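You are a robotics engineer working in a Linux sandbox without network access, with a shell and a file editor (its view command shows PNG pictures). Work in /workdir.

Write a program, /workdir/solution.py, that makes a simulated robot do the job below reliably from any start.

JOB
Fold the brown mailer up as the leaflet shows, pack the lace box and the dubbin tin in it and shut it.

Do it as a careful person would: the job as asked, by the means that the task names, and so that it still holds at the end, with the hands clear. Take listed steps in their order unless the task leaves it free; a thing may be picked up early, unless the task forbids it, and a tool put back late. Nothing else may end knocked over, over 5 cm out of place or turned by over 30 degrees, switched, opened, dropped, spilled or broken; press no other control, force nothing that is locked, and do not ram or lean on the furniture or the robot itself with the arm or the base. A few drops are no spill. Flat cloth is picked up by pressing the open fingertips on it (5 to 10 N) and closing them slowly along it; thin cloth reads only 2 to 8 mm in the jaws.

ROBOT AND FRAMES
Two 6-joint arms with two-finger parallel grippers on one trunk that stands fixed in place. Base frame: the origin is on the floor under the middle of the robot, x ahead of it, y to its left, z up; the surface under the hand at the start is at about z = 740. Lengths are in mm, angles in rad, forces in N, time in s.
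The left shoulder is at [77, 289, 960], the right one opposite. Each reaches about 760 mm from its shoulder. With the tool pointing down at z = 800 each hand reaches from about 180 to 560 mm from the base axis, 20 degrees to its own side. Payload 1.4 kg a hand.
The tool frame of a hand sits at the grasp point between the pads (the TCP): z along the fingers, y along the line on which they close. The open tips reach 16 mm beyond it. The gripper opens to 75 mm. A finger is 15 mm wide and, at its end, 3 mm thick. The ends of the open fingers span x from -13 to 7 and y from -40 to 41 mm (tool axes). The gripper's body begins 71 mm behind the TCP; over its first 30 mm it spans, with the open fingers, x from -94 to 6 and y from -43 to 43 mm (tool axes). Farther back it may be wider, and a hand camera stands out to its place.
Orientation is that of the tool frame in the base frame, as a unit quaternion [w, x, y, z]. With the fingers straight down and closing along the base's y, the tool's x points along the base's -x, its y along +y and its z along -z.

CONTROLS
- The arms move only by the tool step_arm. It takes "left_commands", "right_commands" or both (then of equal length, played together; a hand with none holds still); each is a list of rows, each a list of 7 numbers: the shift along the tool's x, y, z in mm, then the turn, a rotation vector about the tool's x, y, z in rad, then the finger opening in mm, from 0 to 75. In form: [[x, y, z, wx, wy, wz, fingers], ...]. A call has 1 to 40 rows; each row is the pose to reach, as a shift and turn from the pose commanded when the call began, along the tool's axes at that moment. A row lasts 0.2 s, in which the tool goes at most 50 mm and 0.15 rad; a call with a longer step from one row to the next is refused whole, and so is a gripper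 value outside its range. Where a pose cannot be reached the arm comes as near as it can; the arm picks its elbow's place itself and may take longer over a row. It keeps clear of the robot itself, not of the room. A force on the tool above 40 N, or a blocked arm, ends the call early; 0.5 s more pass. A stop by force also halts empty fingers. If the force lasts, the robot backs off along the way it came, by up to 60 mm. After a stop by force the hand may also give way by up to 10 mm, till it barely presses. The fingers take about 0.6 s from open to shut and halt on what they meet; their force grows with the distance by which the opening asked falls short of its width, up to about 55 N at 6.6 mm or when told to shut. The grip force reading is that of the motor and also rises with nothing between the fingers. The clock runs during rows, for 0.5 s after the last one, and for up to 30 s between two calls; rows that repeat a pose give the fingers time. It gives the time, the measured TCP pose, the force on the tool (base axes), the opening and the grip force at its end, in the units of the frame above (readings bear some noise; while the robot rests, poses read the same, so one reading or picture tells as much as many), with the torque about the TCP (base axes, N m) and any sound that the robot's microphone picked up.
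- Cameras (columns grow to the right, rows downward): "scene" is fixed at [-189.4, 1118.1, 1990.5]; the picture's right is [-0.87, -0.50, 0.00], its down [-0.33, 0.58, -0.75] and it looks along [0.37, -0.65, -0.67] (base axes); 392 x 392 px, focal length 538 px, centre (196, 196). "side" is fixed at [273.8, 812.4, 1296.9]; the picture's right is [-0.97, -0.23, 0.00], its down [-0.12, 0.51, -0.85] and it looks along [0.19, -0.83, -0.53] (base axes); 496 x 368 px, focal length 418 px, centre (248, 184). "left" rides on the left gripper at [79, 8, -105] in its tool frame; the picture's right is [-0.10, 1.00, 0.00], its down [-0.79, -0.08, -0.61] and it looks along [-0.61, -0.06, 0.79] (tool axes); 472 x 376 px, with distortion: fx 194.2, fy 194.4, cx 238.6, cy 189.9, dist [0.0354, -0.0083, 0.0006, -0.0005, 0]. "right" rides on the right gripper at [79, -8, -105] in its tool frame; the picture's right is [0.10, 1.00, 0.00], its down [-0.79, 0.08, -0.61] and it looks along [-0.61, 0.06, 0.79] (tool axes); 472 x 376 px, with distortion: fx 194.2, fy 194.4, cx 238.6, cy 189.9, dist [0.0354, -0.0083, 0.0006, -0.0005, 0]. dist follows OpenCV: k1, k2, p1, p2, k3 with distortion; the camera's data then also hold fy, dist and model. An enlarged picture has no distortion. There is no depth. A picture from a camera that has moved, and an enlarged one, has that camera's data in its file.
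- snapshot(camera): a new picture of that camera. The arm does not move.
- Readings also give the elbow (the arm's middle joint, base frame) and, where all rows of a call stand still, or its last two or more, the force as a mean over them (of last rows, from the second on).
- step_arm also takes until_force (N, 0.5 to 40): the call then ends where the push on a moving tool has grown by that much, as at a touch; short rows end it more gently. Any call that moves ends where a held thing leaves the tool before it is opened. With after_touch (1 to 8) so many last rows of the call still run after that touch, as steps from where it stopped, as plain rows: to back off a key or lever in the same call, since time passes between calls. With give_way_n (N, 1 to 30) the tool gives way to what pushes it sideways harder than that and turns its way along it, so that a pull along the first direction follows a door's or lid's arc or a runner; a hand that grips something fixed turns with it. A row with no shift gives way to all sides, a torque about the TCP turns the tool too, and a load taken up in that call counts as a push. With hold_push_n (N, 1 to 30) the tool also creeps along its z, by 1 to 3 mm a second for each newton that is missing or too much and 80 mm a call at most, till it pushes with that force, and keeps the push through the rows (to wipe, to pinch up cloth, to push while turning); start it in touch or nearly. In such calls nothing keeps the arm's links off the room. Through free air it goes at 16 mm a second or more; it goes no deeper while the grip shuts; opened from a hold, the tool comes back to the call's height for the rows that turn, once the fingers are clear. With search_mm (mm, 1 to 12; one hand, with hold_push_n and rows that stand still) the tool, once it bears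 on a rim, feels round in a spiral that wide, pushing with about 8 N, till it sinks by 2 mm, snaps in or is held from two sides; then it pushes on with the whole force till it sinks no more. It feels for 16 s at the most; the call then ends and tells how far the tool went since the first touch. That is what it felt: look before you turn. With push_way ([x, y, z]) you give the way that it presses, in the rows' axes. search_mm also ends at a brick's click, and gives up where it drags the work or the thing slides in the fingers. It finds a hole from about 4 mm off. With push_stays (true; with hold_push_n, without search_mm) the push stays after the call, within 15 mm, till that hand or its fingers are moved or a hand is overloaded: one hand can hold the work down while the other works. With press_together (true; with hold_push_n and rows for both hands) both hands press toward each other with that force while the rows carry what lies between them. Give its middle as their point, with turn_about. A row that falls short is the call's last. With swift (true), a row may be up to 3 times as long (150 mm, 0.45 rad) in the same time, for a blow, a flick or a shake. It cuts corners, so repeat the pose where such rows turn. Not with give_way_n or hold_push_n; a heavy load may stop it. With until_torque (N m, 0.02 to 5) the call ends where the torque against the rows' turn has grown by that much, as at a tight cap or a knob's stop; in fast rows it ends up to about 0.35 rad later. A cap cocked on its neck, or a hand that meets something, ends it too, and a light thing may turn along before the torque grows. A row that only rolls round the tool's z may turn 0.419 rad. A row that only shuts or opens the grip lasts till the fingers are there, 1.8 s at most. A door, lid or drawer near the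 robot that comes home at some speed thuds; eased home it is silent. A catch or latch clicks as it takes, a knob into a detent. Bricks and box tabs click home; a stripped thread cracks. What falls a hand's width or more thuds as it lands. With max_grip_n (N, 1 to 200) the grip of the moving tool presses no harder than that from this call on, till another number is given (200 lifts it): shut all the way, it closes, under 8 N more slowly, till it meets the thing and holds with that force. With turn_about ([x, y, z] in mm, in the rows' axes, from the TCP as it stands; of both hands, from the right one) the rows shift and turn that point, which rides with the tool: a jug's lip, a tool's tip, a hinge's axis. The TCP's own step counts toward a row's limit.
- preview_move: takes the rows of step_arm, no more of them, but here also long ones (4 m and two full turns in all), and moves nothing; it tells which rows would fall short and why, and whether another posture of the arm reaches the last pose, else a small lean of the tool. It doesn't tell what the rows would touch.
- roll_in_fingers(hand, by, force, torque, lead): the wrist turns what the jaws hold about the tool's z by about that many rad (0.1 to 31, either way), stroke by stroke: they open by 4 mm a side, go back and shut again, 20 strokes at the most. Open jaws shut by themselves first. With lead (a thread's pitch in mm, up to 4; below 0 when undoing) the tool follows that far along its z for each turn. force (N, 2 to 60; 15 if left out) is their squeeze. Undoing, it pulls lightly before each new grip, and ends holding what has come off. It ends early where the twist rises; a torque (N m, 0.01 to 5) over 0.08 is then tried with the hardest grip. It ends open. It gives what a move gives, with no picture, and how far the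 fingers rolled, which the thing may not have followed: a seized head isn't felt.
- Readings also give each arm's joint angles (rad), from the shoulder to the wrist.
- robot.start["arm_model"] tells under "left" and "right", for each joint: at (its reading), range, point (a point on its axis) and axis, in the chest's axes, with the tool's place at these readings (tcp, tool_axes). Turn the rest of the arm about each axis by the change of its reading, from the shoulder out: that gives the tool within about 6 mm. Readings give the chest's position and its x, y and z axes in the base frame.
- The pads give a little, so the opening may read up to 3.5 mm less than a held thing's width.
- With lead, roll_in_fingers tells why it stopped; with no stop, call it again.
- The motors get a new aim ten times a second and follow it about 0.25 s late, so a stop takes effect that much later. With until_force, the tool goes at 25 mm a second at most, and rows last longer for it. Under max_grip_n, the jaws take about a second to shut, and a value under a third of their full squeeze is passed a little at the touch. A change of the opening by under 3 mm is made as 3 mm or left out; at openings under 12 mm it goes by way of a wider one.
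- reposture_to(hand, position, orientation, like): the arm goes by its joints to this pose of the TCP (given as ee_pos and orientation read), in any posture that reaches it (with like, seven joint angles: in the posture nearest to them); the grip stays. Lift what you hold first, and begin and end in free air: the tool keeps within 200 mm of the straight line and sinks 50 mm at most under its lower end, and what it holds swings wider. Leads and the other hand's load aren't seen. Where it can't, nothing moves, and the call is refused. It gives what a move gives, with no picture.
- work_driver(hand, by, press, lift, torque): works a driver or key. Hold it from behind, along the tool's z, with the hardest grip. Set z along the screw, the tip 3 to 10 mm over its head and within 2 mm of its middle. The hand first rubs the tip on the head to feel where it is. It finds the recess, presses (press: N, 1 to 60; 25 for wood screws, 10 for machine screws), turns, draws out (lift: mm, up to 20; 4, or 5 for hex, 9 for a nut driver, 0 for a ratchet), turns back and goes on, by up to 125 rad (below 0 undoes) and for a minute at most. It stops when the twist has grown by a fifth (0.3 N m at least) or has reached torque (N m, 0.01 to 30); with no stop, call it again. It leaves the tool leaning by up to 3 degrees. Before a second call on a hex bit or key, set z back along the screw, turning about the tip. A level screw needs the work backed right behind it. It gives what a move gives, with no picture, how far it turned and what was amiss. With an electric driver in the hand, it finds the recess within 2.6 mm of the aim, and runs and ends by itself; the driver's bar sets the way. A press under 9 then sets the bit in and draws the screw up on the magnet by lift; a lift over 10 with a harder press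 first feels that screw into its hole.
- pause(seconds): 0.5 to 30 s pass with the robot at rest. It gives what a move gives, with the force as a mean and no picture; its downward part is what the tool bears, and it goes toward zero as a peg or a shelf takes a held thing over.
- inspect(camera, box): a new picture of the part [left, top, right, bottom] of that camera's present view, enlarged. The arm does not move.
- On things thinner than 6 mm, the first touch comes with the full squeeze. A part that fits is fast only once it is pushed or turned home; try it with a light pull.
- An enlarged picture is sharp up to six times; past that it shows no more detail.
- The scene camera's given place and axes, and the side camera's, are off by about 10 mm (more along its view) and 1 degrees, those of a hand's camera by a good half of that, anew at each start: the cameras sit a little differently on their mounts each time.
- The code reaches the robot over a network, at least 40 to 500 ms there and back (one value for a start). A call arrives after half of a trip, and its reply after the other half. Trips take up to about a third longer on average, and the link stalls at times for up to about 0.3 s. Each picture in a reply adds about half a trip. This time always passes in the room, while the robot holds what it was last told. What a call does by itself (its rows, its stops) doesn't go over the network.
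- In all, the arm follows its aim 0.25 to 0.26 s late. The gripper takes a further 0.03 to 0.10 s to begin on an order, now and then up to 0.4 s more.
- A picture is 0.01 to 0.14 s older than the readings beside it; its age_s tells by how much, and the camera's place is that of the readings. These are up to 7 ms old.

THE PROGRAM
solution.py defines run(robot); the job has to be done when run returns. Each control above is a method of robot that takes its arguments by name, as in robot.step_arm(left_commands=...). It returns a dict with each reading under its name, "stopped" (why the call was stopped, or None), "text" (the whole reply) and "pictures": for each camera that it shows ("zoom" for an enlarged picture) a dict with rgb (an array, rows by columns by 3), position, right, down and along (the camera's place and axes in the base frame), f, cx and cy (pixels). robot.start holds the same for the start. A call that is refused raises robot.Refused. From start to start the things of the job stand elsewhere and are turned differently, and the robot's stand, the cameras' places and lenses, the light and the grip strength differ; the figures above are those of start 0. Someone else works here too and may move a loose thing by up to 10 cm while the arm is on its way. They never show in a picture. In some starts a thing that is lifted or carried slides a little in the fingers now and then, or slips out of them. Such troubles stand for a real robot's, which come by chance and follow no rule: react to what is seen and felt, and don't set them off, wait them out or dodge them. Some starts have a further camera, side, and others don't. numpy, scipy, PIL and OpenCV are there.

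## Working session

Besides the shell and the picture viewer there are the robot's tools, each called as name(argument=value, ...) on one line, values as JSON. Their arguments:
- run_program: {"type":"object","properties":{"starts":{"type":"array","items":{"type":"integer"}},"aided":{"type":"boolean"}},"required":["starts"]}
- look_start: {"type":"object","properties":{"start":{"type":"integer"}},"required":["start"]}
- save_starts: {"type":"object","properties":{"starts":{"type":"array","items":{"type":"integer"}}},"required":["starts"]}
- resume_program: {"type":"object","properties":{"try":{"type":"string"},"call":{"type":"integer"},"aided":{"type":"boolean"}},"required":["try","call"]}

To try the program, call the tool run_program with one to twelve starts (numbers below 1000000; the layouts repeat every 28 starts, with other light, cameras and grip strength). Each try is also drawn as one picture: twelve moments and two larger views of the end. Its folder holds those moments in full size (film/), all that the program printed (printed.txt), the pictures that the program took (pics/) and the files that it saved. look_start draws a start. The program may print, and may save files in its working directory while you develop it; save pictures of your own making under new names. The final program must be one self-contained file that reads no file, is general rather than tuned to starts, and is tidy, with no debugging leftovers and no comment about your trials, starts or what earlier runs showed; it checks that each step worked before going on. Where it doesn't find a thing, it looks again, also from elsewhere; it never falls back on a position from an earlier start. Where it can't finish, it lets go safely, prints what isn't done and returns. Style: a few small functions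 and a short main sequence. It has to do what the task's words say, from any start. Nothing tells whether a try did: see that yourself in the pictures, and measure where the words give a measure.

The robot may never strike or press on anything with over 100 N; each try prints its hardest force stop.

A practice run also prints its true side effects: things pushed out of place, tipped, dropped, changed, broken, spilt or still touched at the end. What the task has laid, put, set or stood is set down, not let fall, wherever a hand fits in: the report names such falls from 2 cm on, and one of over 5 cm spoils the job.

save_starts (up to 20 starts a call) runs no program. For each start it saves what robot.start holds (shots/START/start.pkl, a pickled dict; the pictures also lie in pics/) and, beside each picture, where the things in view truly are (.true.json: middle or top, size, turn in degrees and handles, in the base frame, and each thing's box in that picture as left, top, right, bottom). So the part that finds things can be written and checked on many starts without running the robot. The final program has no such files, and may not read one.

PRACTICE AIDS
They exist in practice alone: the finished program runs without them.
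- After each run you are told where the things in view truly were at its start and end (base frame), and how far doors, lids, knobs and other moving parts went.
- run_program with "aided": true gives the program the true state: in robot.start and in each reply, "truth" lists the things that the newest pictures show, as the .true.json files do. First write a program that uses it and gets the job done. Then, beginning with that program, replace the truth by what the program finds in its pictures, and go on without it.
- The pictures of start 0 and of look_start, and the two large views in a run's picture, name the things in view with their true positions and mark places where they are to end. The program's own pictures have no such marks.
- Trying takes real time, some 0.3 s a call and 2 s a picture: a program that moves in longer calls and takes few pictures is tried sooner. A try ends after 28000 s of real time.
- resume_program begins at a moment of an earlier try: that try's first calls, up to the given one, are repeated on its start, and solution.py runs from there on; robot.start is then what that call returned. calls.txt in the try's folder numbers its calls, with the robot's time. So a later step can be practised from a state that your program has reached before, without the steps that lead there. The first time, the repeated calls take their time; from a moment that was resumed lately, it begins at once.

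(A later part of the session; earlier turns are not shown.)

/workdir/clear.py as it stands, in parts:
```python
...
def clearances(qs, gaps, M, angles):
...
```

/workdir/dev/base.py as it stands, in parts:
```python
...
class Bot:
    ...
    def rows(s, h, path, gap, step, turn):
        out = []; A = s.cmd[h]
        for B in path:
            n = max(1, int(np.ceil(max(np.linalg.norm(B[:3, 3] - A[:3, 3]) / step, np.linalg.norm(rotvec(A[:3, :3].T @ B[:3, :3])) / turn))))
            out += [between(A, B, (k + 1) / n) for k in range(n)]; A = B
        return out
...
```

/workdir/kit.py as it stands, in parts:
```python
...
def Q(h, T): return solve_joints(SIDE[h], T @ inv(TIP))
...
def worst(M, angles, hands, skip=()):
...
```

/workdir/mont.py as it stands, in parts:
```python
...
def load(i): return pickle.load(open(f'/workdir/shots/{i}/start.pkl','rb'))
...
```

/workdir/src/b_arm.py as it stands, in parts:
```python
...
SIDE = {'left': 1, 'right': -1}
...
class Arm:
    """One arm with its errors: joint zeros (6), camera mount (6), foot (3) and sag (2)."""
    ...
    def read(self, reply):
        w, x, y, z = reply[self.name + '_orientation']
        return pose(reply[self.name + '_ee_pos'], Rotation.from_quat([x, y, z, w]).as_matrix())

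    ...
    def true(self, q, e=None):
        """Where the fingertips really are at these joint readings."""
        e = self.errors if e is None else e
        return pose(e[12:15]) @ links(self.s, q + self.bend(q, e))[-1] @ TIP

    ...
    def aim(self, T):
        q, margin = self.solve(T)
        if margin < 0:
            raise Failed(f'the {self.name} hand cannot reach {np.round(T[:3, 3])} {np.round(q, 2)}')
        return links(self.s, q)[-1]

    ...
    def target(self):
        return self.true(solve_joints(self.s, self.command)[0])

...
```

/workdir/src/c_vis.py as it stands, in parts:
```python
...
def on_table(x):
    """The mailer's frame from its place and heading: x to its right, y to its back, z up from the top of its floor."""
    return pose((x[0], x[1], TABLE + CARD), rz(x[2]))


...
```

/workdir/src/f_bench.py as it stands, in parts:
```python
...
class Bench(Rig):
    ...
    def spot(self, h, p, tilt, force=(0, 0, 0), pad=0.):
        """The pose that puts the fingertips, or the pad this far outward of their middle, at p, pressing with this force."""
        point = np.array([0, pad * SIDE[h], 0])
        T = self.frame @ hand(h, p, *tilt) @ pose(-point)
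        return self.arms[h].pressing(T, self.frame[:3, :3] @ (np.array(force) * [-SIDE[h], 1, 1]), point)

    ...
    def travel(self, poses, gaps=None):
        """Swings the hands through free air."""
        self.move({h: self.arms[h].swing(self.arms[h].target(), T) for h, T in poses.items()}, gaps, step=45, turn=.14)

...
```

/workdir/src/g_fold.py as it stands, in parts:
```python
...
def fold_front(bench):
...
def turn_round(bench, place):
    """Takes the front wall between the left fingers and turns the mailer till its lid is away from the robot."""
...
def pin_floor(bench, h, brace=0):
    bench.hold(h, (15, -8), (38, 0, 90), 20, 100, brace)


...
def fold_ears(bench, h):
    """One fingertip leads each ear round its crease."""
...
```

```bash
cd /workdir; cat src/g_fold.py src/dev.py src/x12.py src/x7.py; cat b.sh
```

```text
# ---------------------------------------------------------------- folding

AXIS = -CARD / 2


def sweep(bench, h, arc, hinge=59, y=0, tilt=(53,), step=12, rest=0):
    """Leads the shut fingertips round a crease; the arc lists radius, angle and the crease's moment in N mm."""
    path = []
    for r, angle, moment in arc:
        p, up = polar((hinge, AXIS), r, angle, np.interp(angle, [0, 30, 100, 140], [0, 4.5, 4.5, 1]), y)
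        path.append(bench.spot(h, p, tilt, up * moment / r))
    bench.move({h: path}, step=step, rest=rest)


def overfold(bench, h, first, y):
    """Folds a wall far past upright, so that it springs back to about upright."""
    sweep(bench, h, [(49, angle, 260) for angle in np.linspace(first, 132, 8)] + [(49, 146, 500), (49, 162, 900)], y=y, rest=20)
    note(bench, 'overfold', h)  #dev
    sweep(bench, h, [(49, angle, 0) for angle in (150, 125, 100, 80, 65)], y=y, step=20)
    bench.move({h: [bench.spot(h, (150, y, 45), (50,)), bench.spot(h, (200, y, 120), (30,))]})


def fold_back(bench):
    """The fingertips go under the tuck and raise lid and back wall as one; then they fold the wall alone."""
    h = 'left'
    bench.hold('right', (35, 0), (55,), height=70)
    bench.travel({h: bench.spot(h, (305, 0, 40), (53,))}, {h: 0})
    bench.move({h: bench.spot(h, (300, 0, 3), (53,))}, step=12)
    sweep(bench, h, [(222, 1, 0), (218, 8, 0), (210, 15, 100), (200, 25, 200), (192, 35, 260)] +
          [(187, angle, 260) for angle in np.linspace(47, 126, 7)], rest=8)
    sweep(bench, h, [(190, angle, 0) for angle in (108, 90, 72, 55)], step=25)
    bench.move({h: [bench.spot(h, p, (53,)) for p in ((190, 0, 110), (150, 0, 30), (115, 0, 22))]}, step=20)
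    overfold(bench, h, 50, 0)
    bench.move({'right': [bench.spot('right', p, (55,)) for p in ((35, 0, 3), (60, 0, 40), (160, 0, 110))]})


def fold_front(bench):
    h = 'right'
    bench.travel({'left': bench.spot('left', (100, -10, 280), (0, 20))})
    bench.move({'left': [bench.spot('left', p, (0, 20)) for p in ((5, -10, 270), (5, -10, 60))]})
    bench.hold('left', (26, -10), (3, 20), 20, 30)
    note(bench, 'held', 'left')  #dev
    bench.travel({h: bench.spot(h, (140, -25, 45), (53,))}, {h: 0})
    bench.move({h: [bench.spot(h, p, (53,)) for p in ((130, -25, 4), (112, -25, 4))]}, step=12)
    overfold(bench, h, 22, -25)
    bench.move({'left': [bench.spot('left', p, (0, 20)) for p in ((26, -10, 3), (10, -10, 40), (0, -10, 110))]})


def turn_round(bench, place):
    """Takes the front wall between the left fingers and turns the mailer till its lid is away from the robot."""
    h, tilt = 'left', (0, 15)
    bench.travel({h: bench.spot(h, (-70, -35, 100), tilt), 'right': bench.spot('right', (300, -30, 160), (20,))}, {h: 45})
    bench.move({h: [bench.spot(h, p, tilt) for p in ((-70, -35, 50), (-61, -35, 38))]}, step=15, rest=1)
    bench.move({}, {h: 0}, rest=6, max_grip_n=25)
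    note(bench, 'pinched', h)  #dev
    grip, goal = inv(bench.M) @ bench.arms[h].target(), on_table([*place, -90])
    bench.move({h: [pose((0, 0, 1)) @ between(bench.M, goal, t) @ grip for t in np.linspace(.1, 1, 10)]}, turn=.1, rest=2)
    bench.M = goal
    bench.move({}, {h: 45}, rest=2, max_grip_n=200)
    bench.rise({h: 80})


def pin_floor(bench, h, brace=0):
    bench.hold(h, (15, -8), (38, 0, 90), 20, 100, brace)


def unpin_floor(bench, h):
    bench.move({h: [bench.spot(h, p, (38, 0, 90)) for p in ((15, -8, 3), (25, -8, 40), (40, -8, 100), (150, -8, 130))]})


def fold_ears(bench, h):
    """One fingertip leads each ear round its crease."""
    way = [(134, 92), (134, 55), (123, 36), (103, 26), (84, 27), (69, 36)]
    for ear, s, tilts in (('front', -1, [(50, 0, 90)] * 6), ('back', 1, [(55, 10, 0), (55, 15, 0), (55, 25, 10), (50, 30, 30), (47, 30, 50), (45, 30, 60)])):
        bench.travel({h: bench.spot(h, (190, s * 92, 70), tilts[0])}, {h: 0})
        bench.move({h: [bench.spot(h, (170, s * 92, 25), tilts[0]), bench.spot(h, (134, s * 92, 25), tilts[0])]}, step=15)
        bench.move({h: [bench.spot(h, (x, s * y, 25), tilt) for (x, y), tilt in zip(way, tilts)]}, step=12, rest=10)
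        note(bench, f'{ear} ear', h)  #dev
        bench.move({h: [bench.spot(h, p, tilts[-1]) for p in ((85, s * 24, 25), (120, s * 20, 30), (135, s * 15, 80), (190, 0, 110))]}, step=15)
        note(bench, f'{ear} ear off', h)  #dev


def straddle(bench, h, inner, lean, gap, force=(0, 0)):
    """Puts the inner fingertip at this place (x, z) by a side wall."""
    bench.move({h: bench.spot(h, (inner[0], -10, inner[1]), (lean, 20), (force[0], 0, force[1]), -gap / 2)}, {h: gap}, step=8, turn=.08)
    note(bench, f'jaw {inner} {lean} {gap}', h, -gap / 2)  #dev


def roll_side(bench, h):
    """Raises the outer wall and rolls the inner wall over the ears until its tabs click."""
    bench.travel({h: bench.spot(h, (245, -10, 45), (50, 20))}, {h: 0})
    bench.move({h: bench.spot(h, (240, -10, 4), (50, 20))}, step=12)
    sweep(bench, h, [(108, angle, 100) for angle in (3, 12, 25, 40, 55)], 98.3, -10, (50, 20))
    bench.move({}, {h: 40}, rest=2)
    note(bench, 'swept', h)  #dev
    for inner, lean, gap, force in (((122, 88), 42, 40, (-1, 0)), ((100, 85), 40, 40, (-2, 0)), ((87, 82), 40, 40, (-3, -1)), ((79, 76), 40, 40, (-3, -3)),
                                    ((72, 65), 40, 40, (-1, -4)), ((70, 54), 35, 37, (0, -4)), ((74, 44), 28, 30, (0, -3)), ((80, 36), 15, 21, (0, -2)), ((88, 28), 0, 12, (0, 0))):
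        straddle(bench, h, inner, lean, gap, force)
        if abs(bench.push(h)[2]) > 18: break  #dev
    bench.move({}, {h: 4}, rest=5)
    note(bench, 'pinched', h)  #dev
    bench.move({}, {h: 35}, rest=3)
    note(bench, 'opened', h)  #dev
    bench.rise({h: 80})


import pickle, os, time
np.set_printoptions(precision=1, suppress=True, linewidth=200)
LOG = []
class Spy:
    def __init__(s, robot): s.robot = robot; s.start = robot.start; s.Refused = robot.Refused; s.truth = {}; s.n = 0
    def __getattr__(s, name):
        def f(**kw):
            r = getattr(s.robot, name)(**kw); s.n += 1
            if r.get('truth'): s.fresh = {t['name'].replace('brown mailer ', ''): t for t in r['truth']}; s.truth.update(s.fresh)
            if r.get('stopped') and 'until_force' not in kw: print('STOP', s.n, r['stopped'])
            for l in r['text'].split('\n'):
                if any(k in l for k in ('sound', 'short', 'heard')): print('  #', s.n, l[:230])
            LOG.append(dict(n=s.n, name=name, r={k: v for k, v in r.items() if k not in ('text', 'pictures')}))
            return r
        return f
_play = Rig.play
def play(self, rows, options):
    r = _play(self, rows, options); LOG[-1]['cmd'] = {h: a.command.copy() for h, a in self.arms.items()}; LOG[-1]['gap'] = {h: a.gap for h, a in self.arms.items()}; LOG[-1]['M'] = getattr(self, 'M', None); LOG[-1]['angles'] = dict(self.angles); return r
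Rig.play = play
def tipview(rig, h, w=45):
    return rig.robot.inspect(camera=h, box=[238 - int(w * 1.25), 170 - w, 238 + int(w * 1.25), 170 + w])['pictures']['zoom']
def short(n): return ''.join(w[0] for w in n.split())
def angles(rig):
    T = rig.robot.fresh; m = T.get('brown mailer', {})
    return f"M{m.get('centre')},{m.get('yaw')},t{m.get('tilt')} " + ' '.join(f"{short(n)}={t['now']:.0f}" for n, t in sorted(T.items(), key=lambda v: short(v[0])) if 'now' in t and abs(t['now']) > .5)
def show(rig, tag='', M=None, hands=SIDE):
    I = inv(M) if M is not None else np.eye(4); o = []
    for h in hands:
        T = rig.at(h); C = rig.arms[h].target()
        o.append(f"{h[0]} p{(I@T)[:3,3]} e{I[:3,:3]@(T-C)[:3,3]} F{I[:3,:3]@rig.force(h)} g{rig.reply[h+'_finger_gap']}")
    print(f"{tag} #{rig.robot.n}", ' | '.join(o))
def zoom(rig, cam, P, rad):
    c = FIXED[cam]
    u = pixels(c, apply(inv(camera_pose(c)), P)); w = rad * c['f'] / norm(P - c['position']); H, W = c['rgb'].shape[:2]
    box = [int(np.clip(v, 0, m)) for v, m in zip([u[0] - w * W / H, u[1] - w, u[0] + w * W / H, u[1] + w], (W, H, W, H))]
    return rig.robot.inspect(camera=cam, box=box)['pictures']['zoom']
def peek(rig, M, tag='', cam='side', rad=150, at=(0, 0, 40)):
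    zoom(rig, cam, apply(M, at), rad); print(tag, f'#{rig.robot.n}', angles(rig))
def true_M(robot):
    m = [t for t in robot.start['truth'] if t['name'] == 'brown mailer'][0]
    return on_table([*m['centre'][:2], m['yaw']])
def save(rig, **kw):
    pickle.dump(dict(log=LOG, arms={h: dict(vars(a)) for h, a in rig.arms.items()}, fixed=FIXED, **kw), open('log.pkl', 'wb'))
import signal, hashlib, traceback
def _dog(*a): raise RuntimeError('watchdog')
def key(robot): return hashlib.md5(repr([robot.start['left_ee_pos'], robot.start['right_ee_pos'], robot.start['pictures']['scene']['position']]).encode()).hexdigest()[:8]
FIXED = {}
def run(robot):
    try: signal.signal(signal.SIGVTALRM, _dog); signal.setitimer(signal.ITIMER_VIRTUAL, 900)
    except Exception as e: print('no watchdog', e)
    G = {}; FIXED.update({c: v for c, v in robot.start.get('pictures', {}).items() if c in ('scene', 'side')})
    try: main(Spy(robot), G)
    except Exception: print(traceback.format_exc()[-700:])
    if 'rig' in G: save(G['rig'], M=G.get('M'))
def resume(robot, G, run, n):
    import glob
    d = pickle.load(open(glob.glob(f'/workdir/runs/{run}*')[0] + '/log.pkl', 'rb')); e = [e for e in d['log'] if 'cmd' in e and e['n'] <= n][-1]
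    rig = G['rig'] = Bench.__new__(Bench); rig.robot = robot; rig.reply = e['r']; rig.arms = {}; robot.n = n; LOG.extend(v for v in d['log'] if v['n'] <= n)
    for h in SIDE:
        a = rig.arms[h] = Arm.__new__(Arm); vars(a).update(d['arms'][h]); a.command = e['cmd'][h]; a.gap = e.get('gap', {h: a.gap})[h]
    FIXED.update(d.get('fixed') or pickle.load(open('/workdir/shots/0/start.pkl', 'rb'))['pictures']); M = G['M'] = rig.M = d['M'] if e.get('M') is None else e['M']
    rig.angles = dict(e.get('angles', {}))
    return rig, M
VIEWS = [((110, -40, 130), 0, 0, 0), ((60, 10, 90), 35, 0, 0), ((30, -30, 90), 45, 0, 70), ((60, -20, 110), 10, 25, 100), ((40, -60, 100), 0, 35, 40),
         ((90, 0, 80), 20, -15, 20), ((110, 20, 90), 20, 0, -50), ((20, 0, 70), 25, -5, 40)]
def quick(robot, G):
    rig = G['rig'] = Bench(robot); f = f'/workdir/cache/{key(robot)}.pkl'
    if os.path.exists(f):
        M, e = pickle.load(open(f, 'rb'))
        for h in SIDE: rig.arms[h].errors = e[h]
    else:
        M = true_M(robot); F = on_table([*M[:2, 3], -90]); views = []
        for h in SIDE:
            o = OTHER[h]; rig.move({o: rig.arms[o].swing(rig.at(o), pose([300, SIDE[o] * 400, 930], DOWN))})
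            for v in VIEWS:
                T = F @ hand(h, *v)
                if rig.arms[h].solve(T)[1] < .08: continue
                rig.move({h: rig.arms[h].swing(rig.arms[h].target(), T)}, rest=2, step=40)
                c = rig.look(h); r = fit_outline(c, inv(rig.eye(c)) @ M)
                if r: views.append((c, *r))
        M, res = calibrate(rig, views, M); print(M[:3, 3], heading(M), res)
        pickle.dump((M, {h: a.errors for h, a in rig.arms.items()}), open(f, 'wb'))
    G['M'] = rig.M = M
    rig.move({h: rig.arms[h].swing(rig.arms[h].target(), M @ hand(h, (150, -30, 130), 15)) for h in SIDE}, {h: 0 for h in SIDE})
    return rig, M

_look = Rig.look
def look(self, cam):
    c = _look(self, cam); LOG[-1].update(pic={k: v for k, v in c.items() if k != 'shades'}, eye=self.eye(c), M=self.M, angles=dict(self.angles)); return c
Rig.look = look
def rep(rig, tag, h, pad=0, look=True):
    if look: rig.look(h)
    print(tag, f'#{rig.robot.n}', rig.where(h, pad), 'F', rig.push(h), angles(rig) if look else '')
def seen(rig, hands, doubt=None):
    t = time.process_time(); s = rig.measure(hands, doubt)
    print(f'  seen #{rig.robot.n}', rig.M[:2, 3], f'{heading(rig.M):.1f} s={s:.1f}', {short(k): round(v) for k, v in rig.angles.items()}, f'{time.process_time()-t:.1f}s', '| true', angles(rig))
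L, R = 'left', 'right'
def park(b, hands=SIDE, x=150): b.travel({h: b.spot(h, (x, -30, 130), (15,)) for h in hands})
PEEK = [0]
def note(b, tag, h=None, pad=0):
    if PEEK[0]:
        zoom(b, 'side' if 'side' in FIXED else 'scene', apply(b.M, (0, 10, 60)), PEEK[0])
    elif h: b.look(h)
    print(tag, f'#{b.robot.n}', *((b.where(h, pad), 'F', b.push(h), f"g{b.reply[h + '_finger_gap']:.0f}") if h else ()), angles(b) if hasattr(b.robot, 'fresh') else '')
def main(robot, G):
    b, M = resume(robot, G, '031', 86); b.angles = {'front': 24, 'tuck': 25}; PEEK[0] = 0
    fold_back(b); note(b, 'back done', R)
    fold_front(b); note(b, 'front done', R)
    b.angles.update(front=88, back=88, lid=-5); seen(b, (L, R), {'back': 6, 'lid': 6, 'front': 6})
    turn_round(b, (400, 0))
    park(b, x=200); seen(b, (L, R), {'back': 6, 'lid': 4, 'front': 6})
    pin_floor(b, L); note(b, 'pinned', L)
    fold_ears(b, R)
    raise_flap(b, R, 165, 229, -5, 55, lambda t: 0)
    note(b, 'raised', R)
    roll_side(b, R); note(b, 'done', R)
def main(robot, G):
    b, M = resume(robot, G, '030', 24); print(b.M[:2,3], heading(b.M)); seen(b, (L, R))
    b.travel({R: b.spot(R, (200, -30, 130), (15,))})
    b.hold(L, (30, -20), (40,), 28, brace=6); rep(b, 'hold', L, 0, False)
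    raise_flap(b, R, 59, 121.7, -30, 50, lambda t: rep(b, t, R, 37.5, t != 'down'))
    b.rise({L: 80}); seen(b, (L, R), {'front': 15})
    b.travel({L: b.spot(L, (300, -30, 130), (15,))})
    b.hold(R, (-140, 0), (40,), 28, 70, 6); rep(b, 'hold', R, 0, False)
    raise_flap(b, L, 236.4, 293.5, 0, 60, lambda t: rep(b, t, L, 37.5, t != 'down'))
    b.rise({R: 80}); seen(b, (L, R), {'front': 5, 'tuck': 15})
    assert robot.truth['tuck flap']['now'] > 8
    b.hold(R, (35, 0), (55,), height=70)
    h, a = L, (52,)
    b.travel({h: b.spot(h, (305, 0, 40), a)}, {h: 0})
    b.move({h: [b.spot(h, (300, 0, 3), a), b.spot(h, (282, 0, 3), a)]}, step=8); rep(b, 'in', h)
    for seg in (((222, 3), (218, 8), (210, 15)), ((200, 25), (188, 35)), ((170, 48), (140, 60)), ((100, 72), (70, 85), (54, 98)), ((52, 110), (52, 120), (52, 130)), ((52, 140), (52, 148))):
        path = []
        for r, d in seg:
            p, n = polar((59, -1.5), r, d, 4 if d > 30 else 0); path.append(b.spot(h, p, a, n * 260 / r))
        b.move({h: path}, step=8, rest=1); rep(b, f'{r},{d}', h); peek(b, b.M, rad=230, at=(0, 60, 60))
#!/bin/bash
cd /workdir; cat src/[a-w]_*.py src/dev.py $(for a in "$@"; do echo src/$a.py; done) > solution.py; python3 -m py_compile solution.py
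```

```bash
cd /workdir; cat kit.py clear.py; nproc; free -g | head -2
```

```text
import glob, pickle
for f in sorted(glob.glob('/workdir/src/[a-w]_*.py')): exec(compile(open(f).read(), f, 'exec'))
exec(open('/workdir/clear.py').read())
np.set_printoptions(precision=1, suppress=True, linewidth=200)
def Q(h, T): return solve_joints(SIDE[h], T @ inv(TIP))
def test(tag, M, angles, pic=False, lim=25, **hands):
    qs, gaps, mg = {}, {}, []
    for h in SIDE:
        p, a, gap, *c = hands.get(h, ((300, -50, 150), (10,), 0))
        qs[h], m = Q(h, M @ hand(h, p, *a) @ pose(-np.array(c[0] if c else (0, 0, 0)))); gaps[h] = gap
        if h in hands: mg.append(f'{h[0]}{m:.2f}' + ('' if m > .1 else str(qs[h])))
    d = clearances(qs, gaps, M, angles)
    print(tag, *mg, ' '.join(f'{k}={v:.0f}' for k, v in sorted(d.items(), key=lambda kv: kv[1])[:6] if v < lim))
    if pic: draw(qs, gaps, M, angles)
def worst(M, angles, hands, skip=()):
    qs, gaps, m = {}, {}, 99
    for h in SIDE:
        p, a, gap, *c = hands.get(h, ((300, -50, 150), (10,), 0))
        qs[h], mg = Q(h, M @ hand(h, p, *a) @ pose(-np.array(c[0] if c else (0, 0, 0)))); gaps[h] = gap
        if h in hands: m = min(m, mg * 100)
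    d = clearances(qs, gaps, M, angles); d['reach'] = m
    for k in d:
        if 'finger-table' in k: d[k] *= 2
    return min((v, k) for k, v in d.items() if not any(s in k for s in skip))
def search(cases, x0, lo, hi, n=150, skip=(), seed=0, cap=30):
    """cases(x) -> list of (M, angles, hands)"""
    rng = np.random.default_rng(seed); lo, hi = np.array(lo, float), np.array(hi, float)
    def f(x, bar=-1e9):
        w = (99, '')
        for c in cases(x):
            w = min(w, worst(*c, skip))
            if w[0] <= bar: break
        return w
    x = np.array(x0, float); b = f(x)
    for i in range(n):
        if b[0] >= cap: break
        y = np.clip(x + (hi - lo) * rng.normal(size=len(x)) * rng.choice([.05, .15, .4]) * (rng.random(len(x)) < .6), lo, hi); v = f(y, b[0])
        if v[0] > b[0]: x, b = y, v
    print(np.round(x), f'{b[0]:.0f}', b[1]); return x
"""Offline clearance model (dev only). Exec'd after solution.py's definitions."""
from scipy.spatial import cKDTree
def _box(lo, hi, st=8):
    g = np.stack(np.meshgrid(*[np.linspace(a, b, max(2, int((b - a) / st) + 1)) for a, b in zip(lo, hi)]), -1).reshape(-1, 3)
    return g[((g == lo) | (g == hi)).any(1)]
def _cyl(a, b, r, st=10):
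    a, b = np.array(a, float), np.array(b, float); d = (b - a) / norm(b - a); u = np.cross(d, [.3, .5, .81]); u /= norm(u); v = np.cross(d, u)
    th = np.linspace(0, 2 * np.pi, max(6, int(6.3 * r / st)), endpoint=False); ring = np.outer(np.cos(th), u) + np.outer(np.sin(th), v)
    return np.vstack([a + (b - a) * t + r * ring for t in np.linspace(0, 1, int(norm(b - a) / st) + 2)] + [e + r * .5 * ring for e in (a, b)])
def _finger():
    P = []
    for z in np.r_[0:12:2, 12:86:4]:
        t = np.interp(z, [0, 27, 68, 85], [2.6, 7, 24, 5]); x0 = np.interp(z, [0, 3, 50, 75], [-4, -8, -49, -94])
        for x in np.linspace(x0, 6 if z else 4, max(3, int((6 - x0) / 5))): P += [(x, 0, -z), (x, t, -z)]
    return np.array(P)
FING = _finger()
BODY = np.vstack([_box((-94, -43, -105), (6, 43, -85)), _cyl((-44, 0, -105), (-44, 0, -213), 30), _box((-92, -20, -150), (-70, 20, -108))])
CAM = np.vstack([_cyl((-16, 0, -138), (80, 0, -135), 6), _cyl((76, 0, -118), (104, 0, -152), 17)])
def cloud(s, q, gap):
    L = links(s, q); T = L[-1] @ TIP
    f = FING + [0, gap / 2, 0]
    return dict(finger=apply(T, np.vstack([f, f * [1, -1, 1]])), body=apply(T, BODY), cam=apply(T, CAM + [0, 8 * s, 0]),
        wrist=np.vstack([apply(L[3], _cyl((-70, 0, 74), (35, 0, 74), 32)), apply(L[3], _cyl((0, -45, 0), (0, 45, 0), 33)), _cyl(L[2][:3, 3], L[3][:3, 3], 28, 16)]))
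TIPMASK = np.tile(FING[:, 2] > -13, 2)
def panel_dist(name, angles, P):
    Q = apply(inv(folded(name, angles)), P); poly = np.array(PANELS[name][3], float)
    a, b = poly, np.roll(poly, -1, 0); d = b - a; w = Q[:, None, :2] - a
    t = np.clip((w * d).sum(2) / (d * d).sum(1), 0, 1); e = norm(w - t[..., None] * d, axis=2).min(1)
    cr = d[:, 0] * w[..., 1] - d[:, 1] * w[..., 0]; inside = (cr >= -1e-6).all(1) | (cr <= 1e-6).all(1)
    return np.hypot(np.where(inside, 0, e), Q[:, 2] + 1.5) - 1.5
def clearances(qs, gaps, M, angles):
    C = {h: cloud(SIDE[h], qs[h], gaps[h]) for h in SIDE}; out = {}
    t = {k: cKDTree(v) for k, v in C['right'].items()}
    for a, P in C['left'].items():
        for b in t: out[f'L{a}-R{b}'] = t[b].query(P, distance_upper_bound=60)[0].min()
    for h in SIDE:
        c = dict(C[h]); c['finger'] = c['finger'][~TIPMASK]
        for a, P in c.items():
            out[f'{h[0]}{a}-table'] = P[:, 2].min() - 740 + (5 if a == 'finger' else 0)
            if a != 'finger': out[f'{h[0]}{a}-platform'] = np.hypot(np.maximum(P[:, 0] - 135, 0), np.maximum(P[:, 2] - 905, 0)).min()
            if M is None: continue
            Q = apply(inv(M), P); Q = Q[Q[:, 2] < 260]
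            if len(Q):
                for n in PANELS:
                    if abs(folded(n, angles) - np.eye(4)).max() > 1e-3: out[f'{h[0]}{a}-{n}'] = panel_dist(n, angles, Q).min()
    return out
def draw(qs, gaps, M, angles, file='/workdir/v/d.png'):
    im = np.full((420, 1260, 3), 255, np.uint8); I = inv(M)
    views = [lambda P: np.c_[210 + .7 * P[:, 0], 230 - .7 * P[:, 1]], lambda P: np.c_[630 + .7 * P[:, 0], 360 - .7 * P[:, 2]], lambda P: np.c_[1050 + .7 * P[:, 1], 360 - .7 * P[:, 2]]]
    for v in views:
        for h, col in (('left', (200, 0, 0)), ('right', (0, 0, 200))):
            for P in cloud(SIDE[h], qs[h], gaps[h]).values():
                for u in v(apply(I, P)).astype(int):
                    if 0 <= u[0] < 1260 and 0 <= u[1] < 420: im[u[1], u[0]] = col
        for n in PANELS: cv2.polylines(im, [v(apply(folded(n, angles), np.c_[PANELS[n][3], np.zeros(len(PANELS[n][3]))])).astype(np.int32)], True, (0, 130, 0), 1)
    cv2.imwrite(file, im)
2
               total        used        free      shared  buff/cache   available
Mem:               3           0           3           0           0           3
```

View /workdir/start0/pics/000_side.png

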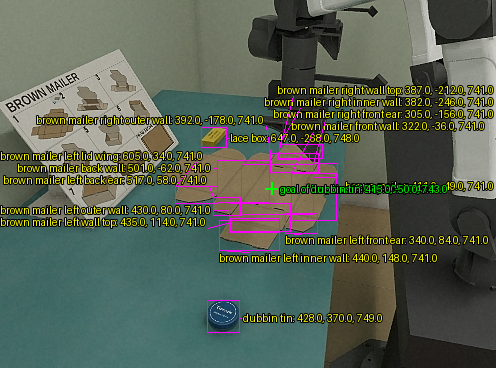

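```bash
cd /workdir; ls runs/041_start0 runs/041_start0/film; python3 -c "
import json
for t in json.load(open('shots/0/pics/000_scene.true.json')): print(json.dumps(t)[:420])
" 2>&1 | head -40
```

```text
runs/041_start0:
calls.txt
film
film.png
log.pkl
pics
printed.txt
solution.py

runs/041_start0/film:
00_127s.png
01_135s.png
02_152s.png
03_162s.png
04_172s.png
05_199s.png
06_211s.png
07_240s.png
08_256s.png
09_270s.png
10_301s.png
11_308s.png
"time_s"
"things"
```

```bash
cd /workdir; python3 -c "
import json
for t in json.load(open('shots/0/pics/000_scene.true.json'))['things']:
    t.pop('box',0); print(json.dumps(t)[:330])
" 2>&1 | grep -v '"name": "brown mailer left' | head -40; tail -5 runs/041_start0/calls.txt | cut -c1-200
```

```text
{"name": "brown mailer", "centre": [411.0, -49.0, 741.0], "size": [196.0, 118.0, 3.0], "yaw": -98.0, "tilt": 0, "foot_top_z": [740.0, 743.0]}
{"name": "lace box", "centre": [647.0, -268.0, 748.0], "size": [95.0, 40.0, 17.0], "yaw": -96.0, "tilt": 0, "foot_top_z": [740.0, 757.0]}
{"name": "brown mailer inside", "top": [415.0, -50.0, 743.0], "size": [152.0, 91.0], "yaw": -98.0}
{"name": "dubbin tin", "centre": [428.0, 370.0, 749.0], "size": [52.0, 52.0, 18.0], "yaw": 167.0, "tilt": 0, "foot_top_z": [740.0, 758.0]}
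{"name": "brown mailer front wall", "centre": [322.0, -36.0, 741.0], "moves": "turns", "axis": [0.14, 0.99, 0.0], "pivot": [352.0, -41.0, 741.0], "now": 0.0, "shut_open": [90.0, 0.0]}
{"name": "brown mailer back wall", "centre": [501.0, -62.0, 741.0], "moves": "turns", "axis": [-0.14, -0.99, 0.0], "pivot": [469.0, -58.0, 741.0], "now": -0.0, "shut_open": [90.0, 0.0]}
{"name": "brown mailer right front ear", "centre": [305.0, -156.0, 741.0], "handles": [[306.0, -177.0, 741.0]], "moves": "turns", "axis": [-0.99, 0.14, 0.0], "pivot": [307.0, -130.0, 741.0], "now": -0.0, "shut_open": [90.0, 0.0]}
{"name": "brown mailer right inner wall", "centre": [382.0, -246.0, 741.0], "handles": [[379.0, -269.0, 741.0]], "moves": "turns", "axis": [-0.99, 0.14, 0.0], "pivot": [387.0, -215.0, 741.0], "now": 0.0, "shut_open": [90.0, 0.0]}
{"name": "brown mailer right outer wall", "centre": [392.0, -178.0, 741.0], "moves": "turns", "axis": [-0.99, 0.14, 0.0], "pivot": [397.0, -146.0, 741.0], "now": -0.0, "shut_open": [90.0, 0.0]}
{"name": "brown mailer right wall top", "centre": [387.0, -212.0, 741.0], "moves": "turns", "axis": [-0.99, 0.14, 0.0], "pivot": [388.0, -209.0, 741.0], "now": 0.0, "shut_open": [90.0, 0.0]}
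177 305.4 s snapshot
178 306.8 s step_arm
179 306.9 s snapshot
180 308.3 s step_arm
181 308.4 s snapshot
```

```bash
cd /workdir; cut -c1-200 runs/039_start0/printed.txt; echo; cut -c1-200 runs/040_start0/printed.txt; cat last.py
```

```text
down #163 [236.   -5.6  -3.1] F [-0.2  1.7 -3.7] g75 M[402.0, -13.0, 741.0],-90.0,t0 bw=66 fw=72 lfe=-9 rbe=73 rfe=65
push #165 [227.3  -4.5  -2.3] F [-15.7  -1.5  -1.2] g75 M[402.0, -13.0, 741.0],-90.0,t0 bw=66 fw=72 lfe=-9 rbe=73 rfe=65
arc11 #167 [228.   -5.3   6.7] F [-17.2  -0.    0.3] g75 M[402.0, -13.0, 741.0],-90.0,t0 bw=66 fw=72 lfe=-9 rbe=73 rfe=65 row=4
arc22 #169 [222.9  -5.6  17.5] F [-14.3   0.5  -2.5] g75 M[402.0, -12.0, 741.0],-90.0,t0 bw=66 fw=72 lfe=-9 rbe=73 rfe=65 riw=10 rwt=9
arc33 #171 [219.4  -5.   27.7] F [-16.3   0.1  -5. ] g75 M[402.0, -12.0, 741.0],-90.0,t0 bw=66 fw=72 lfe=-9 rbe=73 rfe=65 riw=15 rwt=13
off #173 [241.6  -3.3  26.1] F [ 0.4 -2.   1. ] g75 M[402.0, -12.0, 741.0],-90.0,t0 bw=66 fw=72 lfe=-9 rbe=73 rfe=65 riw=2
down #175 [237.6  -5.4  -1.8] F [-1.   0.  -6.5] g75 M[402.0, -12.0, 741.0],-90.0,t0 bw=66 fw=72 lfe=-9 rbe=73 rfe=65 riw=2
push #177 [226.2  -3.8  -1.4] F [-6.9 -2.  -2.1] g75 M[402.0, -12.0, 741.0],-90.0,t0 bw=66 fw=72 lfe=-9 rbe=73 rfe=65 riw=1
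arc18 #179 [223.1  -5.2  18. ] F [-7.  -0.7  0.3] g75 M[402.0, -12.0, 741.0],-90.0,t0 bw=66 fw=72 lfe=-9 rbe=73 rfe=65 riw=9 row=1 rwt=8
arc37 #181 [214.2  -4.4  35.8] F [-6.  -1.6 -1.4] g75 M[402.0, -12.0, 741.0],-90.0,t0 bw=66 fw=72 lfe=-9 rbe=73 rfe=65 riw=21 rwt=15
arc55 #183 [200.9  -5.   48.3] F [-6.2 -0.3 -4.5] g75 M[402.0, -12.0, 741.0],-90.0,t0 bw=66 fw=72 lfe=-9 rbe=73 rfe=65 riw=38 rwt=16
off #185 [240.6  -5.8  48.9] F [-0.7  1.9 -0.3] g75 M[402.0, -12.0, 741.0],-90.0,t0 bw=66 fw=72 lfe=-9 rbe=73 rfe=65 riw=14 rwt=1
raised #187 [213.   -5.9 101.2] F [ 0.1 -0.3  0.4] g75 M[402.0, -12.0, 741.0],-90.0,t0 bw=66 fw=72 lfe=-9 rbe=73 rfe=65 riw=14 rwt=1
swept #191 [147.1 -11.2  94.5] F [-1.9  0.2  0.7] g0 M[402.0, -12.0, 741.0],-90.0,t0 bw=66 fw=72 lfe=-9 rbe=73 rfe=72 riw=26 row=50 rwt=10
jaw [128. 108.] [178.  66.] #193 [153.3 -11.7  86.3] F [-1.1  1.3  0.4] g65 M[402.0, -12.0, 741.0],-90.0,t0 bw=66 fw=72 lfe=-9 rbe=75 rfe=78 riw=27 row=60 rwt=10
jaw [100. 110.] [150.  68.] #195 [125.3 -11.2  87.6] F [-1.2  0.3  0.2] g65 M[402.0, -12.0, 741.0],-90.0,t0 bw=66 fw=72 lfe=-9 rbe=82 rfe=84 riw=27 row=75 rwt=10
jaw [ 80. 107.] [130.  65.] #197 [105.1 -10.1  87.3] F [-0.8 -0.3 -1.3] g65 M[402.0, -12.0, 741.0],-90.0,t0 bw=66 fw=72 lfe=-9 rbe=87 rfe=88 riw=27 row=85 rwt=10
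jaw [65. 97.] [115.  55.] #199 [89.1 -9.5 78.1] F [-1.  -0.4 -1.5] g65 M[402.0, -12.0, 741.0],-90.0,t0 bw=66 fw=72 lfe=-9 rbe=94 rfe=93 riw=32 row=91 rwt=13
jaw [55. 82.] [105.  40.] #201 [76.8 -9.2 65.3] F [-0.5 -0.2 -1.9] g65 M[402.0, -12.0, 741.0],-90.0,t0 bw=66 fw=72 lfe=-9 rbe=98 rfe=100 riw=45 row=93 rwt=18
jaw [50. 66.] [100.5  26. ] #203 [72.8 -9.4 49.4] F [-1.9  0.9 -3.3] g65 M[402.0, -12.0, 741.0],-90.0,t0 bw=66 fw=72 lfe=-9 rbe=99 rfe=101 riw=68 row=94 rwt=19
jaw [50. 50.] [100.5  24. ] #205 [71.8 -7.5 39.7] F [-1.7  0.  -1.8] g57 M[402.0, -12.0, 741.0],-90.0,t0 bw=66 fw=72 lfe=-9 rbe=99 rfe=100 riw=91 row=93 rwt=18
jaw [58. 33.] [100.5  24. ] #207 [74.7 -6.3 39.3] F [ -8.6   5.  -22.4] g45 M[402.0, -12.0, 741.0],-90.0,t0 bw=66 fw=72 lfe=-9 rbe=97 rfe=98 riw=105 row=93 rwt=16
jaw [72. 22.] [100.5  21. ] #209 [78.4 -8.  37.7] F [-11.9   7.4 -33.8] g42 M[402.0, -12.0, 741.0],-90.0,t0 bw=66 fw=72 lfe=-9 rbe=95 rfe=96 riw=108 row=92 rwt=15
jaw [88. 19.] [100.  19.] #211 [79.8 -9.  36.3] F [ -4.7   7.1 -36.8] g40 M[402.0, -12.0, 741.0],-90.0,t0 bw=66 fw=72 lfe=-9 rbe=90 rfe=91 riw=111 row=90 rwt=16
pinched #213 [80.  -9.1 36.1] F [ -3.9   7.5 -35.6] g40 M[402.0, -12.0, 741.0],-90.0,t0 bw=66 fw=72 lfe=-9 rbe=90 rfe=91 riw=111 row=90 rwt=17
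opened #215 [80.3 -7.7 37.1] F [ -6.1   8.4 -36.6] g40 M[402.0, -12.0, 741.0],-90.0,t0 bw=66 fw=72 lfe=-9 rbe=90 rfe=91 riw=110 row=90 rwt=17
STOP 216 stopped in row 4 (left hand): the force on the tool passed its limit at 40 N (the readings are from after the stop); the commanded pose is now the measured one
done #217 [82.6 -7.2 61.6] F [ 0.3  0.3 -2.4] g34 M[402.0, -13.0, 741.0],-90.0,t0 bw=66 fw=72 lfe=-9 rbe=90 rfe=90 riw=99 row=90 rwt=12

swept #190 [ 97.6 -10.5  85.8] F [-1.5 -1.1 -0.7] g0 M[402.0, -12.0, 741.0],-90.0,t0 bw=66 fw=72 lfe=-9 rbe=86 rfe=87 riw=23 row=83 rwt=9
jaw (86, 82) 45 0 #192 [ 82.6 -11.3  83.7] F [-2.3  0.3 -0.2] g0 M[402.0, -12.0, 741.0],-90.0,t0 bw=66 fw=72 lfe=-9 rbe=97 rfe=100 riw=24 row=93 rwt=10
jaw (79, 76) 45 0 #194 [ 74.6 -11.9  79.9] F [-2.4  1.7 -3.6] g0 M[402.0, -12.0, 741.0],-90.0,t0 bw=66 fw=72 lfe=-9 rbe=104 rfe=108 riw=31 row=96 rwt=15
jaw (75, 66) 40 0 #196 [ 68.4 -10.5  72.3] F [-1.4  1.  -4.5] g0 M[402.0, -12.0, 741.0],-90.0,t0 bw=66 fw=71 lfe=-9 rbe=109 rfe=111 riw=37 row=97 rwt=35
jaw (70, 62) 40 0 #198 [ 64.3 -10.6  67.2] F [-1.7  1.2 -4.5] g0 M[402.0, -12.0, 741.0],-90.0,t0 bw=66 fw=70 lfe=-9 rbe=114 rfe=115 riw=38 row=98 rwt=47
jaw (50, 60) 40 65 #200 [ 21.9 -12.5 113. ] F [ -8.2   5.9 -30.3] g64 M[402.0, -12.0, 741.0],-90.0,t0 bw=66 fw=70 lfe=-9 rbe=112 rfe=114 riw=65 row=98 rwt=36
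pinched #202 [55.  -5.5 62.7] F [ -0.5   1.3 -11.6] g3 M[402.0, -12.0, 741.0],-90.0,t0 bw=66 fw=69 lfe=-9 rbe=112 rfe=114 riw=65 row=98 rwt=36
opened #204 [46.7 -5.8 74.8] F [ -0.2   2.5 -17.8] g34 M[402.0, -12.0, 741.0],-90.0,t0 bw=66 fw=69 lfe=-9 rbe=112 rfe=113 riw=68 row=98 rwt=35
done #206 [ 47.7  -5.4 152.3] F [ 0.3 -1.5  0.7] g35 M[402.0, -12.0, 741.0],-90.0,t0 bw=64 fw=69 lfe=-9 rbe=73 rfe=75 riw=37 row=55
import glob,pickle,cv2,numpy as np
def last(k=-1): return sorted(glob.glob('/workdir/runs/*'))[k]
def log(d=None): return pickle.load(open((d or last())+'/log.pkl','rb'))
def grid(ims,nc,out='/workdir/v/a.png',sc=1):
    ims=[cv2.resize(i,None,fx=sc,fy=sc,interpolation=cv2.INTER_CUBIC if sc>1 else cv2.INTER_AREA) for i in ims]
    H=max(i.shape[0] for i in ims); W=max(i.shape[1] for i in ims); nr=(len(ims)+nc-1)//nc
    o=np.zeros((nr*H,nc*W,3),np.uint8)
    for k,im in enumerate(ims): o[k//nc*H:k//nc*H+im.shape[0],k%nc*W:k%nc*W+im.shape[1]]=im
    cv2.imwrite(out,o)
if __name__=='__main__':
    import sys
    d=last() if len(sys.argv)<5 else glob.glob(f'/workdir/runs/{sys.argv[4]}*')[0]
    fs=[f for f in sorted(glob.glob(d+'/pics/*.png')) if '/000_' not in f and any(k in f.split('/')[-1] for k in sys.argv[1].split(','))]
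    ims=[]
    for f in fs:
        im=cv2.imread(f); im=np.clip(im.astype(float)*1.35,0,255).astype(np.uint8); cv2.putText(im,f.split('/')[-1][:-4],(3,16),0,.55,(0,255,255),1); ims.append(im)
    grid(ims,int(sys.argv[2]),sc=float(sys.argv[3])); print(d,len(ims))
```

```bash
cd /workdir; cat > dry.py <<'E'
"""Offline run of bench functions against the clearance model (dev only)."""
exec(open('/workdir/kit.py').read())
import inspect
L, R = 'left', 'right'
def note(*a, **k): pass
SOFT0 = SOFTNESS.copy()
class Dry(Bench):
    def __init__(s, M, soft=False):
        global SOFTNESS
        SOFTNESS = SOFT0 * soft; s.soft = soft
        st = pickle.load(open('/workdir/shots/0/start.pkl', 'rb'))
        s.arms = {h: Arm(h, st) for h in SIDE}; s.M = M; s.angles = {}; s.sets = [{}]; s.lim = 12; s.skip = (); s.n = 0; s.reply = dict(st, stopped=None); s.on = True
    def at(s, h): return s.arms[h].target()
    def force(s, h): return np.zeros(3)
    def measure(s, *a, **k): return 1.
    def put(s, **hands):
        for h, (p, t) in hands.items(): s.arms[h].command = s.arms[h].aim(s.spot(h, p, t))
    def play(s, rows, options):
        s.n += 1; n = len(next(iter(rows.values()))); worst = {}; prev = None; mg = 9
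        for k in range(n):
            for h in rows: s.arms[h].command = rows[h][k]
            if not s.on: continue
            T = {h: s.arms[h].target() for h in SIDE}
            if prev is not None and all(abs(T[h] - prev[h]).max() < 1e-6 for h in SIDE): continue
            prev = T; qs = {h: Q(h, T[h])[0] for h in SIDE}; mg = min([mg] + [Q(h, T[h])[1] for h in rows])
            for i, a in enumerate(s.sets[:1] if s.soft else s.sets):
                for key, v in clearances(qs, {h: s.arms[h].gap for h in SIDE}, None if s.soft else s.M, a).items():
                    if key[0] == 'L': v -= 25
                    elif s.soft or key[0] not in [h[0] for h in rows] or 'finger-table' in key and v > 2: continue
                    if v < worst.get(key, (s.lim,))[0] and not any(w in key for w in s.skip): worst[key] = v, k, i
        f = [x for x in inspect.stack()[1:] if x.function not in ('move', 'travel', 'rise', 'sweep', 'hold')][0]
        if worst or mg < .1: print(f'{f.function}:{f.lineno} n{n} m{mg:.2f}', ' '.join(f'{k}={v[0]:.0f}@{v[1]}s{v[2]}' for k, v in sorted(worst.items(), key=lambda kv: kv[1])[:5]))
A, B = on_table([370, -40, 0]), on_table([400, 0, -90])
E
cat > t.py <<'E'
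exec(open('/workdir/dry.py').read())
b = Dry(A); b.put(left=((300, -30, 130), (15,)), right=((160, 0, 110), (55,)))
b.sets = [dict(back=a, tuck=t, front=20) for a, t in ((78, 15), (94, 30))]
fold_front(b)
b.sets = [dict(back=a, tuck=t, front=88) for a, t in ((78, 15), (94, 30))]
turn_round(b, (400, 0))
b.travel({h: b.spot(h, (200, -30, 130), (15,)) for h in SIDE})
pin_floor(b, L)
fold_ears(b, R)
E
time python3 t.py
```

```text
Traceback (most recent call last):
  File "/workdir/t.py", line 4, in <module>
    fold_front(b)
    ~~~~~~~~~~^^^
  File "/workdir/src/g_fold.py", line 40, in fold_front
    bench.move({'left': [bench.spot('left', p, (0, 20)) for p in ((5, -10, 270), (5, -10, 60))]})
    ~~~~~~~~~~^^^^^^^^^^^^^^^^^^^^^^^^^^^^^^^^^^^^^^^^^^^^^^^^^^^^^^^^^^^^^^^^^^^^^^^^^^^^^^^^^^^
  File "/workdir/src/b_arm.py", line 147, in move
    rows[h] = [arm.aim(T) for T in path] or [arm.command]
               ~~~~~~~^^^
  File "/workdir/src/b_arm.py", line 95, in aim
    raise Failed(f'the {self.name} hand cannot reach {np.round(T[:3, 3])} {np.round(q, 2)}')
Failed: the left hand cannot reach [ 360.  -35. 1013.] [0.9 0.7 0.6 1.6 1.8 0.8]

real	0m2.068s
user	0m1.306s
sys	0m0.232s
```

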